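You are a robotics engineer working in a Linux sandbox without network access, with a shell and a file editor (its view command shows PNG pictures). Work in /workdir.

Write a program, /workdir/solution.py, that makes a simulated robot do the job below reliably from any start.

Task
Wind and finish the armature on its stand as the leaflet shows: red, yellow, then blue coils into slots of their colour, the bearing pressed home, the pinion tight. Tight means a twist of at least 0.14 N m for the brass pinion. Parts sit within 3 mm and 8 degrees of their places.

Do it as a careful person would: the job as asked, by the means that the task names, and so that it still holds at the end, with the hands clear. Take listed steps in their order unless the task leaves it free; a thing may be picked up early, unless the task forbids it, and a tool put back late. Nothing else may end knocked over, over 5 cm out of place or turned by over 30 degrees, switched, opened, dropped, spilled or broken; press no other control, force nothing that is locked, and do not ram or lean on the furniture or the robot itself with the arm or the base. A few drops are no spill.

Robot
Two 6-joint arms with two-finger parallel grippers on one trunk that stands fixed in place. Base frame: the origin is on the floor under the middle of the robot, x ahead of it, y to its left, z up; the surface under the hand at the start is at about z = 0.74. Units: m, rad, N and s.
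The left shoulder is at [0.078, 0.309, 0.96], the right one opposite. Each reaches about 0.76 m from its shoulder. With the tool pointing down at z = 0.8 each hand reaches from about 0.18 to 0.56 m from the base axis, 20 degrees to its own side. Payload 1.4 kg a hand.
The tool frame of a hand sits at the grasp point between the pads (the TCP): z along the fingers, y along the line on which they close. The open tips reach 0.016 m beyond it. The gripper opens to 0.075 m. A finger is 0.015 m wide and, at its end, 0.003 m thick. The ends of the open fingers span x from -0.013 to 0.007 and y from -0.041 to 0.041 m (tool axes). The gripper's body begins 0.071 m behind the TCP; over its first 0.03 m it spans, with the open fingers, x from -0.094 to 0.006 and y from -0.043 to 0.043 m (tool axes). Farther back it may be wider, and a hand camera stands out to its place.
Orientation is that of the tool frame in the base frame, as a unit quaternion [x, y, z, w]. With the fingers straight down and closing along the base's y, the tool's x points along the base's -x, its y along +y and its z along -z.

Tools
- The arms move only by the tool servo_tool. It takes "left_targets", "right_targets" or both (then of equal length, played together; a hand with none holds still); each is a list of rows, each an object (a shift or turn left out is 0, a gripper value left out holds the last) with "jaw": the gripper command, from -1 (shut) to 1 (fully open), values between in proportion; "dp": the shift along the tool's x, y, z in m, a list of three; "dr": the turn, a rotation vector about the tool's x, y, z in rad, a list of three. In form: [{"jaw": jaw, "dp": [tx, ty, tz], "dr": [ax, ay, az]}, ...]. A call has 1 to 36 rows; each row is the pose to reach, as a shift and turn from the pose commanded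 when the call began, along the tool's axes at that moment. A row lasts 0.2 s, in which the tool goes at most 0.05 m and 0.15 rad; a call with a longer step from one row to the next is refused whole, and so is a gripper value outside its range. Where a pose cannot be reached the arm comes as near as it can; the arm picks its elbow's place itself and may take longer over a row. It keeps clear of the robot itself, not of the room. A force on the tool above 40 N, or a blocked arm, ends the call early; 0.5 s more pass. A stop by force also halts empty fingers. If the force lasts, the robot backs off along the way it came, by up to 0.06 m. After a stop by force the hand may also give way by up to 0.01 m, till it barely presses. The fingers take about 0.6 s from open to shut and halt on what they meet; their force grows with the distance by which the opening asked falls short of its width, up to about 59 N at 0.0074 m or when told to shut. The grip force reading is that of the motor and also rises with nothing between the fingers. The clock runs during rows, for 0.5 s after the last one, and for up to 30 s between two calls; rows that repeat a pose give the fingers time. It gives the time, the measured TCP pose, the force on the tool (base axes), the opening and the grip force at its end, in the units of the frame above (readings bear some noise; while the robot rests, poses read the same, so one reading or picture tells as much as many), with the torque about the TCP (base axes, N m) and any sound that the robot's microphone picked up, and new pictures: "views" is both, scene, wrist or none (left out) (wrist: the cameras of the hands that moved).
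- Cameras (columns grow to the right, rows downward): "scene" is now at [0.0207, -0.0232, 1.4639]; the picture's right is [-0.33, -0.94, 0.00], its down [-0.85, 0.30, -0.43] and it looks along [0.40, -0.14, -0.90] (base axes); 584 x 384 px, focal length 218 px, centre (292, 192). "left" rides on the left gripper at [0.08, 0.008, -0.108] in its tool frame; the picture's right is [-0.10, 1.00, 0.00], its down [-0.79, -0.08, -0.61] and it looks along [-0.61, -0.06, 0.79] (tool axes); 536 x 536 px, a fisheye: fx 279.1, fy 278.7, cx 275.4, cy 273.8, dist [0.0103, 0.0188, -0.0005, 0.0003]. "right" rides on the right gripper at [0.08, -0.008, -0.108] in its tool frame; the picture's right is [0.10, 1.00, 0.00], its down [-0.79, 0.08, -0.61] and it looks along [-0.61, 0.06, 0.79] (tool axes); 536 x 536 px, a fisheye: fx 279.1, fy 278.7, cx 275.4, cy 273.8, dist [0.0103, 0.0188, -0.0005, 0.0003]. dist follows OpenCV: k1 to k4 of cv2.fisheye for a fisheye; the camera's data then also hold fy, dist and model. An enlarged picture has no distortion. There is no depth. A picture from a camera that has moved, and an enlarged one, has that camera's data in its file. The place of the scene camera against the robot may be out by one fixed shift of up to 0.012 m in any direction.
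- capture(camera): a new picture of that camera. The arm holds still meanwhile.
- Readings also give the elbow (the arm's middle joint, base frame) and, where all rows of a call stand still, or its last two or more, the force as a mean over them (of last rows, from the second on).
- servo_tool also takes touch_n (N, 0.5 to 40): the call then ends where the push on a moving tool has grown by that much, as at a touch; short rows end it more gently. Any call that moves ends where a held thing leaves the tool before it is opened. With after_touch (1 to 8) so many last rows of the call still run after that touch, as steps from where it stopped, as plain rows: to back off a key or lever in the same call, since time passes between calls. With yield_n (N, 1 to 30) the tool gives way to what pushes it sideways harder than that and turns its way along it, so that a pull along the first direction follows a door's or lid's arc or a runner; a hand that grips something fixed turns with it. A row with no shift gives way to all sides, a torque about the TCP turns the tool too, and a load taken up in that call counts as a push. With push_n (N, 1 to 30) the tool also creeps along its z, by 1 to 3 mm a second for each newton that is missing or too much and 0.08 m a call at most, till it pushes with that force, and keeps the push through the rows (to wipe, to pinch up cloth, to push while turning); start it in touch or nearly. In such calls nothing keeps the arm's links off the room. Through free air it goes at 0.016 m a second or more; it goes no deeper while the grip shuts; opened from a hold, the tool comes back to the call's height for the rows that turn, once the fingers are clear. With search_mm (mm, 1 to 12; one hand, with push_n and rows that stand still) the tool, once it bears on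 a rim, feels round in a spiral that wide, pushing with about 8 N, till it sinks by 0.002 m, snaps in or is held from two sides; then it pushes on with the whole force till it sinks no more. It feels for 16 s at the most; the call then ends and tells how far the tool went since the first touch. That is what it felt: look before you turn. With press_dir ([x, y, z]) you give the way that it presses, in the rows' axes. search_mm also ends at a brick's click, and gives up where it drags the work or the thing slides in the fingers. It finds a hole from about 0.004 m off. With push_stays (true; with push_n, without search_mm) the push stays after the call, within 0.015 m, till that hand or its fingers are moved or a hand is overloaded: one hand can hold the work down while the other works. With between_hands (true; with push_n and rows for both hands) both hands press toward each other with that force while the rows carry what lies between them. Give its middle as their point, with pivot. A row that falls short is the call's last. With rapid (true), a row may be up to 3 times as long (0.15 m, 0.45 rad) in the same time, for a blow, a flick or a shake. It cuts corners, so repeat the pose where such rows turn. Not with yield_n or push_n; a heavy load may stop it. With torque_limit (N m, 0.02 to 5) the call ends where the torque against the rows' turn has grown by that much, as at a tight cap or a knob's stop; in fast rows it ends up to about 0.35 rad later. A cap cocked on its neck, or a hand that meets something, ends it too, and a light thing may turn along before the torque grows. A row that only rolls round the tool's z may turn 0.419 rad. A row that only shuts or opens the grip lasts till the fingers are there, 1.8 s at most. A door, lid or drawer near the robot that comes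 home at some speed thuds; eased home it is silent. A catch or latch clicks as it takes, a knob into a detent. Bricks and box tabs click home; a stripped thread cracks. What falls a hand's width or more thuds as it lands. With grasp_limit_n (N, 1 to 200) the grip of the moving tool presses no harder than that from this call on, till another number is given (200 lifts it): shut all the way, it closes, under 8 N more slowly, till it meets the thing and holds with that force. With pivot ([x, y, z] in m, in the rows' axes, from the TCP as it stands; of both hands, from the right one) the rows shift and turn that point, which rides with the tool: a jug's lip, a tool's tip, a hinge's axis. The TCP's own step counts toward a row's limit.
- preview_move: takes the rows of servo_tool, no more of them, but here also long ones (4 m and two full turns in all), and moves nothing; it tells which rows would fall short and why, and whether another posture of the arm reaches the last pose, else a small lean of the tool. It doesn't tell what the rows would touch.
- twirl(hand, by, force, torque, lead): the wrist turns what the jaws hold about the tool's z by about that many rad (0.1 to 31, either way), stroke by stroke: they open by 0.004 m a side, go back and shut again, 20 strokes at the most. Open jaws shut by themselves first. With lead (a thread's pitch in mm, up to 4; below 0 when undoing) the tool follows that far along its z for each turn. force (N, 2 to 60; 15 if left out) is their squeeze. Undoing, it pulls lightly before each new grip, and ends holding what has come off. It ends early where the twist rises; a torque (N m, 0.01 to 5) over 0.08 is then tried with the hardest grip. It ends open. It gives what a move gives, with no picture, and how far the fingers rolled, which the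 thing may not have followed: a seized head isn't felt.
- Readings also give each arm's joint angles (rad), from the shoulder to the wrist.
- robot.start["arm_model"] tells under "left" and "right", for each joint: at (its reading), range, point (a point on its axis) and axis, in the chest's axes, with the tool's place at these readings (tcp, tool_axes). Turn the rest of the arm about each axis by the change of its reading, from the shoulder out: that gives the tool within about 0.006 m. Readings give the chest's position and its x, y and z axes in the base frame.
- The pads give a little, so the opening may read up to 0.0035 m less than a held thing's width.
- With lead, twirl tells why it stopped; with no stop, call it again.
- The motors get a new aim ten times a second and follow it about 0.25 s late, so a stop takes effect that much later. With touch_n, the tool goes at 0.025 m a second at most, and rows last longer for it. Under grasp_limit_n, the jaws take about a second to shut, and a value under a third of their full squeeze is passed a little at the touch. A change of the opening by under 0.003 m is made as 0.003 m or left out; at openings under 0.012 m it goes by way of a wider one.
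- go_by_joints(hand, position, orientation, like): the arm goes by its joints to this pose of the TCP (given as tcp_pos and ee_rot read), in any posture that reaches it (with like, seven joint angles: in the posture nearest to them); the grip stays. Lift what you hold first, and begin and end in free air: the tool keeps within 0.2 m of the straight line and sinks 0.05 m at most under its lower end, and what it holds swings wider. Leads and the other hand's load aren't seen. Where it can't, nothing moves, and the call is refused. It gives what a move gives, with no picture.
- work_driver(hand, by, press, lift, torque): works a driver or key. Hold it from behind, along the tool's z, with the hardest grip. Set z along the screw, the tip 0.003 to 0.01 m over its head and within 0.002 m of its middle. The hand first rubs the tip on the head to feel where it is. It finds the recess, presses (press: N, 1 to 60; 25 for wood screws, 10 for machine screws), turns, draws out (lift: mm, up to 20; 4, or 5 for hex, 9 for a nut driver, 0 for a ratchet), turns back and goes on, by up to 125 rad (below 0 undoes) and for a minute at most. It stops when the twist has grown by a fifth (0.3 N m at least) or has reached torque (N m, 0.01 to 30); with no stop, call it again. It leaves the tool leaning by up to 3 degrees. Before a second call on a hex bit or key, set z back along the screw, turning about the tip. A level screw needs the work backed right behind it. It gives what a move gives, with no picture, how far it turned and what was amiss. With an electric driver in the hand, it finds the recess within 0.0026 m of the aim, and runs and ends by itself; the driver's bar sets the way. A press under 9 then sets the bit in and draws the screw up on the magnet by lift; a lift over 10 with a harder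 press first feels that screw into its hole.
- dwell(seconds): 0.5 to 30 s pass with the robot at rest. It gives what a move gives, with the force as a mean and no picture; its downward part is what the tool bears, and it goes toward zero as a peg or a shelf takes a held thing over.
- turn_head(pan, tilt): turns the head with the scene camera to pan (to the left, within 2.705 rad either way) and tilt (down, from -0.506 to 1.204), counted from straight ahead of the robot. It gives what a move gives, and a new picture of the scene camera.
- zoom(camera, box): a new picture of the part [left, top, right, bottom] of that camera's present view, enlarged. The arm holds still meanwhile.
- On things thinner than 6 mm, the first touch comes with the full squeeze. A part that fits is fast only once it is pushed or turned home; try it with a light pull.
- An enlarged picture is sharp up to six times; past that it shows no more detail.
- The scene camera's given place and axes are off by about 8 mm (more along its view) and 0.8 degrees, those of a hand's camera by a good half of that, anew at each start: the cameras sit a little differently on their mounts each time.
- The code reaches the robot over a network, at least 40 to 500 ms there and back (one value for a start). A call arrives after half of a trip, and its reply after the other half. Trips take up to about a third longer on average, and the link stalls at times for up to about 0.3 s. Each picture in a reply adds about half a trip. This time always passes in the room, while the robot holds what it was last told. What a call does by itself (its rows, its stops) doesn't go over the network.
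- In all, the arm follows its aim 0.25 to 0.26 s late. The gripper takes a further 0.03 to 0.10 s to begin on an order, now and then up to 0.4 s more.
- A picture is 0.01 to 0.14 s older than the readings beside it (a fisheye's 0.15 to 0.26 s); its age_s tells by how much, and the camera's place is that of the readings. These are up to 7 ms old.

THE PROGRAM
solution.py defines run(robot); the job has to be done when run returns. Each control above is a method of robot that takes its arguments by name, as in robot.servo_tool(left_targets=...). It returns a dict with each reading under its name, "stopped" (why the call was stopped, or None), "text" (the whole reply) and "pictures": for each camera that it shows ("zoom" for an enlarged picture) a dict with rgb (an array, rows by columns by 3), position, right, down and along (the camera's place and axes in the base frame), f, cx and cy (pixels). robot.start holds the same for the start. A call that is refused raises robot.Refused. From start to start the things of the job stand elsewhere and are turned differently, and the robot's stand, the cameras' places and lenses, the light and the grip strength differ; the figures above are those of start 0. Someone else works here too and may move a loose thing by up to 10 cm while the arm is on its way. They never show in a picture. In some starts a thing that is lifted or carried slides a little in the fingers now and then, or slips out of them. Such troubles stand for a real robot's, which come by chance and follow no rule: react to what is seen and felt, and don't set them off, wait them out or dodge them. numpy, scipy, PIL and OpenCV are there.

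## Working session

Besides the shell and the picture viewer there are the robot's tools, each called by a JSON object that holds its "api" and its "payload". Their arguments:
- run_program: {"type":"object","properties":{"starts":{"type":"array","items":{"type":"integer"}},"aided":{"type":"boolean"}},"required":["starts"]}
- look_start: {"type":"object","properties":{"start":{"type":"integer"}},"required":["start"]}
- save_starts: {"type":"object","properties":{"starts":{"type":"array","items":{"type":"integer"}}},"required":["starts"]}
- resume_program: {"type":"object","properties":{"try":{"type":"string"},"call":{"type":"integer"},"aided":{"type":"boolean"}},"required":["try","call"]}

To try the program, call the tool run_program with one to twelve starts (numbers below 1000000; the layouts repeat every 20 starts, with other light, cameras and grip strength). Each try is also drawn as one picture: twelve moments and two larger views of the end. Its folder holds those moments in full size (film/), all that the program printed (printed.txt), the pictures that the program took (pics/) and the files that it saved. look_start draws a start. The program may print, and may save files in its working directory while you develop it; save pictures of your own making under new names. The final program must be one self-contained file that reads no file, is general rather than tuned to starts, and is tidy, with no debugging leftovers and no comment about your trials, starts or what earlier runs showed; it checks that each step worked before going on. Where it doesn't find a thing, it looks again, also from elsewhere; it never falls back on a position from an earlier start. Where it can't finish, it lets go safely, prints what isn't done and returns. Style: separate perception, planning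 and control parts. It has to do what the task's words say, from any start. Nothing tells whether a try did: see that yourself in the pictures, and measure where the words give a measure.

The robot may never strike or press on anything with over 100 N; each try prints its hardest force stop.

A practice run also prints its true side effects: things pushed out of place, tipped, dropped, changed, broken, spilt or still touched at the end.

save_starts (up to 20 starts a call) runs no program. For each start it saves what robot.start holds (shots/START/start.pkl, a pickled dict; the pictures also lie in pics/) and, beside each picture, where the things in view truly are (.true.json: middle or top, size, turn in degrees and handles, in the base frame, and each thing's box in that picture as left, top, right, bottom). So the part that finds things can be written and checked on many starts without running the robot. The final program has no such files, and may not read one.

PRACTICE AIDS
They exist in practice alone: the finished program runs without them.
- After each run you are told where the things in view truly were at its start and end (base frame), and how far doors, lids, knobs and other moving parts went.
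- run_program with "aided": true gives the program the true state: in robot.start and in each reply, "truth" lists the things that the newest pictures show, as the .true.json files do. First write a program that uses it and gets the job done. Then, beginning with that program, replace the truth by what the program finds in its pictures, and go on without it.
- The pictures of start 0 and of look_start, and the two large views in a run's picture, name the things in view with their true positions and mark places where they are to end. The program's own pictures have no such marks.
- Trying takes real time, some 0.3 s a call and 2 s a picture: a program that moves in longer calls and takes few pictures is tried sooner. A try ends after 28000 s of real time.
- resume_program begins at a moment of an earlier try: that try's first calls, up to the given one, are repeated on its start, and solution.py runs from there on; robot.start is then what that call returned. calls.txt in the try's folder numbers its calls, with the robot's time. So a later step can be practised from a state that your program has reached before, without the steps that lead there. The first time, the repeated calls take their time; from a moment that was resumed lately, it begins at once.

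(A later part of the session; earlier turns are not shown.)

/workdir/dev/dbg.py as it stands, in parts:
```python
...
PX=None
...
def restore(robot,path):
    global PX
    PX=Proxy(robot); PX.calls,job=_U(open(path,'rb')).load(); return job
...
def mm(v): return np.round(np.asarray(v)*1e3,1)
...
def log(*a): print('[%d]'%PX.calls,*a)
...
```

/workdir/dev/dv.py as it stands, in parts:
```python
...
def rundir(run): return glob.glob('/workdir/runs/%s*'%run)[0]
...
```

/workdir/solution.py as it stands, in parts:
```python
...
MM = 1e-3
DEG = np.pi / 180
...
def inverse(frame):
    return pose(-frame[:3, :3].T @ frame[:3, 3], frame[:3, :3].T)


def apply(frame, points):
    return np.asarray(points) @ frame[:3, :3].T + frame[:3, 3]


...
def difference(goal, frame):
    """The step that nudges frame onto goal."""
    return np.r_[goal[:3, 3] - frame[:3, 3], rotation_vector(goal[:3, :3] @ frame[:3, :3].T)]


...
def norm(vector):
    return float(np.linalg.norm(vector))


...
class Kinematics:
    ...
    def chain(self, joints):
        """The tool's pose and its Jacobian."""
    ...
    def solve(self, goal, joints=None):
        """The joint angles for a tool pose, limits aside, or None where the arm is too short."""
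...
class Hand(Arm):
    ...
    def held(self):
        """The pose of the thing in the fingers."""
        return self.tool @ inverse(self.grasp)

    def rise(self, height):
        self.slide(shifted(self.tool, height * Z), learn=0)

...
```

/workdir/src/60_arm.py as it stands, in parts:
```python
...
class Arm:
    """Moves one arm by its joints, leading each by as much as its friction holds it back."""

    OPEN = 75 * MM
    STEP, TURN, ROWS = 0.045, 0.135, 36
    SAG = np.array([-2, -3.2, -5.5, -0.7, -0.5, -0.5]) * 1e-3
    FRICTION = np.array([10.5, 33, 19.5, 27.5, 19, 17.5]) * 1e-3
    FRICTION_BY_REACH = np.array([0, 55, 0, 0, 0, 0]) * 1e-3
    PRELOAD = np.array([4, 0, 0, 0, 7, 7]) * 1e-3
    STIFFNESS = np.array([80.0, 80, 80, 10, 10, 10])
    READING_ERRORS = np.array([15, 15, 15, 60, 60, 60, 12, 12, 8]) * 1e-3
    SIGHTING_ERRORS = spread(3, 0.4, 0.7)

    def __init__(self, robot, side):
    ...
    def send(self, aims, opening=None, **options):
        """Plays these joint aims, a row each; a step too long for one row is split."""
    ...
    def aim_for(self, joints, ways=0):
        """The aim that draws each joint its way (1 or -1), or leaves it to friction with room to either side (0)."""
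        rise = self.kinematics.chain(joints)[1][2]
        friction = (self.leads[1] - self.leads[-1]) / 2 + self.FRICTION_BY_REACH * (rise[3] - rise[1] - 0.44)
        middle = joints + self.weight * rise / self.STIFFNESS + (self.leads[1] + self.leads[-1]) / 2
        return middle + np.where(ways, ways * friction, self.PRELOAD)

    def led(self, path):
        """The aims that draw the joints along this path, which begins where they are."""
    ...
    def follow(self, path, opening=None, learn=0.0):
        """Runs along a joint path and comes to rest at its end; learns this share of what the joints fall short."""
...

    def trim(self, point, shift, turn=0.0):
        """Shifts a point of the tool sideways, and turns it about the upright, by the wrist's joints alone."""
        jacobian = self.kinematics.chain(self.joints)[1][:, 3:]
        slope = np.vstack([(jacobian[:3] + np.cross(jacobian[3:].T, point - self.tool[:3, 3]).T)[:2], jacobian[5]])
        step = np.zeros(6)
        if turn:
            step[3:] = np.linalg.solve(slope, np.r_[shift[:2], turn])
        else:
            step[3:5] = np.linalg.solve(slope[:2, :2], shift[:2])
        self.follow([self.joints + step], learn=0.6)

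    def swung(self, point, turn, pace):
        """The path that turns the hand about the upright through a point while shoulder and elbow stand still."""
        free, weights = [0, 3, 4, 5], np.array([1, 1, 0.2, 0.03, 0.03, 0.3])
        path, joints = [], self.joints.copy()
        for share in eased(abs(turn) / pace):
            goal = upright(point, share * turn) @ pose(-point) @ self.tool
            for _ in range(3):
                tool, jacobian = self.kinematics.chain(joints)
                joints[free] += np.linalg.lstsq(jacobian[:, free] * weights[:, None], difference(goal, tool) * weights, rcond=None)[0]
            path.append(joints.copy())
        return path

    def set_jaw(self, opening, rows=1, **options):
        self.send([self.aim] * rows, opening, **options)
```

```bash
cd /workdir && cp -r src dev/src_031 && cat > build.sh <<'E'
#!/bin/sh
# usage: build.sh [extra.py]   (with an extra file the dev harness and the "#dev" lines are included)
cd /workdir
if [ -n "$1" ]; then cat src/*.py dev/dbg.py "$@" > solution.py; else cat src/*.py | grep -v '#dev$' > solution.py; fi
python3 -m py_compile solution.py
E
python3 - <<'E'
p='/workdir/src/60_arm.py'; s=open(p).read()
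a=s.index('    def trim('); b=s.index('    def swung(')
s=s[:a]+'''    def trim(self, point, shift, turn=0.0, tolerance=0.25 * MM):
        """Shifts a point of the tool sideways, and turns it about the upright, by the wrist's joints alone.

        A joint at rest breaks loose with a jerk, so for a small step it goes past its goal and comes back.
        """
        carried, goal, start = apply(inverse(self.tool), point), point + shift, self.tool
        for _ in range(10):
            point, jacobian = apply(self.tool, carried), self.kinematics.chain(self.joints)[1][:, 3:]
            slope = np.vstack([(jacobian[:3] + np.cross(jacobian[3:].T, point - self.tool[:3, 3]).T)[:2], jacobian[5]])
            miss, step = np.r_[(goal - point)[:2], turn - difference(self.tool, start)[5]], np.zeros(6)
            count = 3 if abs(miss[2]) > 0.8 * DEG else 2
            step[3:3 + count] = np.linalg.solve(slope[:count, :count], miss[:count])
            step[3:5] *= np.abs(step[3:5]) * np.linalg.norm(slope[:2, :2], axis=0) > tolerance
            if not step.any():
                return
            past = self.joints + step + np.sign(step) * (np.abs(step) < self.JERK) * self.JERK
            self.follow([past, past, self.joints + step], learn=0.15)

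'''+s[b:]
s=s.replace("    STEP, TURN, ROWS = 0.045, 0.135, 36\n","    STEP, TURN, ROWS, JERK = 0.045, 0.135, 36, 0.01\n")
s=s.replace('''    def set_jaw(''','''    def twist(self, point, turn, torque):
        """Turns what the fingers hold, step by step, till it resists with this torque; tells whether it did."""
        way, resisted = int(np.sign(turn * self.kinematics.chain(self.joints)[1][5, 5])), 0.0
        for aim in self.led(np.array([self.joints, *self.swung(point, turn, 0.06)])):
            if resisted < torque and self.send([aim]):
                resisted = way * (self.aim - self.joints - self.leads[way])[5] * self.STIFFNESS[5]
                log("    twist %.2f" % resisted, "%.1f" % (self.joints[5] / DEG), "w %.1f" % (self.width / MM))  #dev
        self.send([self.aim_for(self.joints)] * 2)
        return resisted >= torque

    def set_jaw(''')
open(p,'w').write(s)
E
cat > dev/e27.py <<'E'
def run(robot):
    j=restore(robot,'/workdir/runs/031_start0/ck_pinion_over.pkl'); b=j.bench; hand=j.right
    hand.set_jaw(None); hand.rise(0.005); rng=np.random.default_rng(0)
    for k in range(14):
        p=hand.held[:3,3]; s=np.r_[rng.normal(size=2)*(0.7 if k%3 else 2)*MM,0]; c=PX.calls
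        hand.trim(p,s); log(mm(s),'miss',np.round((p+s-hand.held[:3,3])*1e3,2),'calls',PX.calls-c)
    log(mm(hand.leads[1]),mm(hand.leads[-1]))
E
./build.sh dev/e27.py
```

```text
(no output)
```

{"api": "resume_program", "payload": {"try": "031_start0", "call": 392}}

```text
start 0: the program ran to its end; ended at 1049 s after 75 calls; force stops 0; side effects: wind pinion is still touched; picture: runs/038_start0/film.png
truly, at the start (base frame, m): unwound core middle [0.53, -0.26, 0.828], turned -70.0 degrees; red sleeved coil middle [0.495, 0.038, 0.768], turned 0.0 degrees; red sleeved coil middle [0.495, 0.08, 0.768], turned 0.0 degrees; yellow sleeved coil middle [0.495, 0.122, 0.772], turned 0.0 degrees; yellow sleeved coil middle [0.495, 0.164, 0.772], turned 0.0 degrees; blue sleeved coil middle [0.495, 0.206, 0.776], turned 0.0 degrees; blue sleeved coil middle [0.495, 0.248, 0.776], turned 0.0 degrees; binding band middle [0.587, -0.376, 0.746], turned -82.0 degrees; shaft collar middle [0.541, -0.127, 0.744], turned -74.0 degrees; cooling fan middle [0.365, -0.255, 0.745], turned -73.0 degrees; ball bearing middle [0.405, -0.44, 0.744], turned -118.0 degrees; brass pinion middle [0.394, -0.352, 0.749], turned -117.0 degrees
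truly, at the end (base frame, m): unwound core middle [0.455, -0.1, 0.832], turned -90.0 degrees; red sleeved coil middle [0.463, -0.1, 0.834], turned -90.0 degrees; red sleeved coil middle [0.447, -0.1, 0.834], turned 91.0 degrees; yellow sleeved coil middle [0.459, -0.093, 0.838], turned -29.0 degrees; yellow sleeved coil middle [0.451, -0.107, 0.838], turned 151.0 degrees; blue sleeved coil middle [0.451, -0.093, 0.842], turned 31.0 degrees; blue sleeved coil middle [0.46, -0.107, 0.842], turned -150.0 degrees; binding band middle [0.456, -0.099, 0.852], turned -46.0 degrees; cooling fan middle [0.455, -0.101, 0.887], turned -56.0 degrees; ball bearing middle [0.455, -0.1, 0.897], turned -69.0 degrees; brass pinion middle [0.458, -0.095, 0.934], turned -82.0 degrees; leaflet middle [0.801, -0.17, 0.873], turned -84.0 degrees
[401] [ 0.3 -0.3  0. ] miss [-0.25  0.04 -0.45] calls 7
[403] [0.4 0.1 0. ] miss [ 0.04 -0.26 -0.21] calls 2
[406] [-0.4  0.3  0. ] miss [-0.03  0.26 -0.04] calls 3
[409] [2.6 1.9 0. ] miss [ 0.23  0.04 -0.79] calls 3
[410] [-0.5 -0.9  0. ] miss [ 0.09 -0.2  -0.08] calls 1
[413] [-0.4  0.   0. ] miss [0.23 0.03 0.  ] calls 3
[423] [-4.7 -0.4  0. ] miss [-2.24 -0.92  0.29] calls 10
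[428] [-0.9 -0.5  0. ] miss [-0.18 -0.06 -0.19] calls 5
[438] [-0.4 -0.2  0. ] miss [-0.14  0.56 -0.17] calls 10
[440] [0.8 2.1 0. ] miss [-0.1   0.14 -0.45] calls 2
[450] [-0.1  1.   0. ] miss [ 0.25  0.22 -0.63] calls 10
[452] [-0.5  0.2  0. ] miss [ 0.02 -0.09 -0.11] calls 2
[457] [1.8 0.2 0. ] miss [ 0.05 -0.2  -0.71] calls 5
[467] [-0.5 -0.6  0. ] miss [-0.81 -0.92 -0.97] calls 10
[467] [ 9.8 33.4 19.7 26.4 20.  15.3] [-12.9 -42.9 -29.8 -34.  -23.6 -16.2]
```

```bash
cd /workdir && python3 - <<'E'
exec(open('/workdir/dev/dv.py').read())
f=open(rundir('038')+'/moves.pkl','rb')
while True:
    try: call,side,q0,path,q1,leads,w,learn,aim=pickle.load(f)
    except EOFError: break
    if 414<=call<=467: print(call,'dq',np.round((path[-1]-q0)[3:]*1e3,1),'miss',np.round((q1-path[-1])*1e3,1),'lead',np.round(leads[1][3:5]*1e3),np.round(leads[-1][3:5]*1e3))
E
```

```text
414 dq [16.5 -8.8  0. ] miss [ 0.7  0.9 -0.4  6.6  0.7 -1.4] lead [26. 20.] [-34. -24.]
415 dq [-6.3  0.   0. ] miss [ 0.4 -1.   0.1 -3.3  0.1  1.6] lead [26. 20.] [-34. -24.]
416 dq [3.3 1.9 0. ] miss [-1.6  0.2  0.4  2.9 -2.1 -1.4] lead [26. 20.] [-34. -24.]
417 dq [-3.3 -2.   0. ] miss [ 1.  -0.   0.1 -0.5  0.1 -0.2] lead [26. 20.] [-34. -24.]
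418 dq [0.  2.3 0. ] miss [ 0.7 -0.3 -0.2 -0.4  1.   1.6] lead [26. 20.] [-34. -24.]
419 dq [1.1 0.  0. ] miss [ 0.2 -0.2 -0.2 -3.7 -0.1  0.1] lead [26. 20.] [-34. -24.]
420 dq [3.9 1.7 0. ] miss [ 0.1 -0.1 -0.  -4.   0.4 -0.1] lead [26. 20.] [-34. -24.]
421 dq [4. 0. 0.] miss [-0.1  0.2  0.4 -2.7  1.6 -0. ] lead [26. 20.] [-34. -24.]
422 dq [ 2.3 -2.2  0. ] miss [ 0.3  0.1 -0.2  1.3  0.3  0.1] lead [26. 20.] [-34. -24.]
423 dq [-1.  0.  0.] miss [-0.5  0.1  0.3 -9.5  0.1  0.3] lead [26. 20.] [-34. -24.]
424 dq [3.8 0.  0. ] miss [ 0.9 -0.4 -0.5  2.9 -0.2 -0.2] lead [26. 20.] [-34. -24.]
425 dq [-2.3  2.7  0. ] miss [-1.1  0.2  0.2 -2.6  1.5 -0. ] lead [26. 20.] [-34. -24.]
426 dq [ 2.3 -4.1  0. ] miss [ 0.  -0.2 -0.2 -0.6 -3.2  0.3] lead [26. 20.] [-34. -24.]
427 dq [0.  3.3 0. ] miss [ 1.3  0.   0.   0.1 -2.2 -0.2] lead [26. 20.] [-34. -24.]
428 dq [0.  5.2 0. ] miss [-0.6 -0.1 -0.   0.2 -1.4 -0.2] lead [26. 20.] [-34. -24.]
429 dq [1.7 0.  0. ] miss [ 0.8 -0.1 -0.1  5.3  1.8  0.1] lead [26. 20.] [-34. -24.]
430 dq [-5.1  0.   0. ] miss [-0.8  0.3 -0.1 -4.  -0.1 -0.1] lead [26. 20.] [-34. -24.]
431 dq [ 4.1 -1.4  0. ] miss [ 0.8 -0.7  0.1 -2.1 -0.3  0.2] lead [26. 20.] [-34. -24.]
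432 dq [2.1 2.2 0. ] miss [ 0.  -0.1  0.2  1.  -0.3 -0.1] lead [26. 20.] [-34. -24.]
433 dq [-1.2  0.   0. ] miss [ 0.4 -0.   0.3 -8.6  0.   0. ] lead [26. 20.] [-34. -24.]
434 dq [8.4 0.  0. ] miss [ 0.5 -0.3 -0.2 -1.3 -0.  -0.2] lead [26. 20.] [-34. -24.]
435 dq [1.6 2.3 0. ] miss [-0.7  0.1 -0.1  0.4  0.6  0.2] lead [26. 20.] [-34. -24.]
436 dq [ 0.  -2.2  0. ] miss [ 1.1  0.   0.   0.1 -4.5  0.4] lead [26. 20.] [-34. -24.]
437 dq [0.  7.1 0. ] miss [ 0.4 -0.2 -0.2 -0.1 -1.9 -0.1] lead [26. 20.] [-34. -24.]
438 dq [0.  2.7 0. ] miss [-1.6  0.3  0.3  0.1 -0.9  0. ] lead [26. 20.] [-34. -24.]
439 dq [-6.3 -7.9  0. ] miss [ 0.5 -0.4 -0.6 -3.2 -2.6  0.1] lead [26. 20.] [-34. -24.]
440 dq [3.8 3.8 0. ] miss [-0.6  0.1  0.4 -0.5 -0.6 -0.3] lead [26. 20.] [-34. -24.]
441 dq [-1.3 -4.7  0. ] miss [ 1.5  0.5 -1.7 -3.5 -1.6  1.6] lead [26. 20.] [-34. -24.]
442 dq [5.2 5.6 0. ] miss [ 0.8 -0.2  0.3  2.1  0.7  0.4] lead [26. 20.] [-34. -24.]
443 dq [-2.4  0.   0. ] miss [-0.3 -0.   0.  -4.4  0.4 -0.1] lead [26. 20.] [-34. -24.]
444 dq [4.4 0.  0. ] miss [-0.1 -0.1 -0.4  2.3  0.1  0. ] lead [26. 20.] [-34. -24.]
445 dq [-1.9  0.   0. ] miss [ 0.2 -0.1  0.2 -4.8 -0.5  0. ] lead [26. 20.] [-34. -24.]
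446 dq [4.7 0.  0. ] miss [ 0.2 -0.2 -0.2 -2.7 -0.2  0.1] lead [26. 20.] [-34. -24.]
447 dq [3.  1.4 0. ] miss [ 0.1  0.1  0.1 -2.9 -1.  -0. ] lead [26. 20.] [-34. -24.]
448 dq [2.8 0.  0. ] miss [ 0.9 -0.2 -0.2  4.   0.5 -0.3] lead [26. 20.] [-34. -24.]
449 dq [-3.8  2.8  0. ] miss [-0.9  0.  -0.2 -5.5 -1.4  0.3] lead [26. 20.] [-34. -24.]
450 dq [5.7 0.  0. ] miss [-0.1  0.   0.   1.2 -0.3  0. ] lead [26. 20.] [-34. -24.]
451 dq [ 1.2 -2.3  0. ] miss [ 1.5 -0.2 -0.3  0.9 -2.6  0. ] lead [26. 20.] [-34. -24.]
452 dq [0.  6.2 0. ] miss [ 0.5  0.1 -0.3 -0.4  0.6 -0.1] lead [26. 20.] [-34. -24.]
453 dq [-6.4  3.4  0. ] miss [-0.3 -0.3  0.4 -4.9  0.1  0.1] lead [26. 20.] [-34. -24.]
454 dq [4.6 0.  0. ] miss [ 0.1  0.5 -1.4  2.8  0.   0.1] lead [26. 20.] [-34. -24.]
455 dq [-1.4  0.   0. ] miss [ 0.1  0.  -0.3  2.  -0.   0. ] lead [26. 20.] [-34. -24.]
456 dq [-1.7  0.   0. ] miss [-0.1  0.2  0.2  6.  -0.3  0. ] lead [26. 20.] [-34. -24.]
457 dq [-6.1  0.   0. ] miss [ 0.6 -0.3 -0.6  0.5  0.2  0.1] lead [26. 20.] [-34. -24.]
458 dq [2.9 1.8 0. ] miss [ 0.4 -0.2  0.1  2.4  2.4  1.5] lead [26. 20.] [-34. -24.]
459 dq [-2.4  0.   0. ] miss [ 0.2 -0.  -0.  -4.8  0.8  0.1] lead [26. 20.] [-34. -24.]
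460 dq [4.8 0.  0. ] miss [-0.1 -1.   0.4  4.   0.  -0. ] lead [26. 20.] [-34. -24.]
461 dq [-4.3 -1.4  0. ] miss [ 0.2  1.3 -1.7 -2.1 -3.5  0.2] lead [26. 20.] [-34. -24.]
462 dq [3.6 4.  0. ] miss [-0.1 -0.2  0.2 -2.   1.1 -0.2] lead [26. 20.] [-34. -24.]
463 dq [ 1.9 -1.4  0. ] miss [-0.2 -0.1 -0.4  1.6  1.4 -0. ] lead [26. 20.] [-34. -24.]
464 dq [-1.2 -1.8  0. ] miss [ 0.2  0.3 -0.3  3.  -1.3  0.2] lead [26. 20.] [-34. -24.]
465 dq [-2.7  1.8  0. ] miss [ 0.2 -1.3  0.7  0.9  3.1 -0.1] lead [26. 20.] [-34. -24.]
466 dq [-1.5 -2.8  0. ] miss [-0.1 -0.1 -0.1  3.6 -2.2  0.2] lead [26. 20.] [-34. -24.]
467 dq [-3.5  2.   0. ] miss [ 1.1  0.  -0.2 -4.1  0.1 -0.4] lead [26. 20.] [-34. -24.]
```

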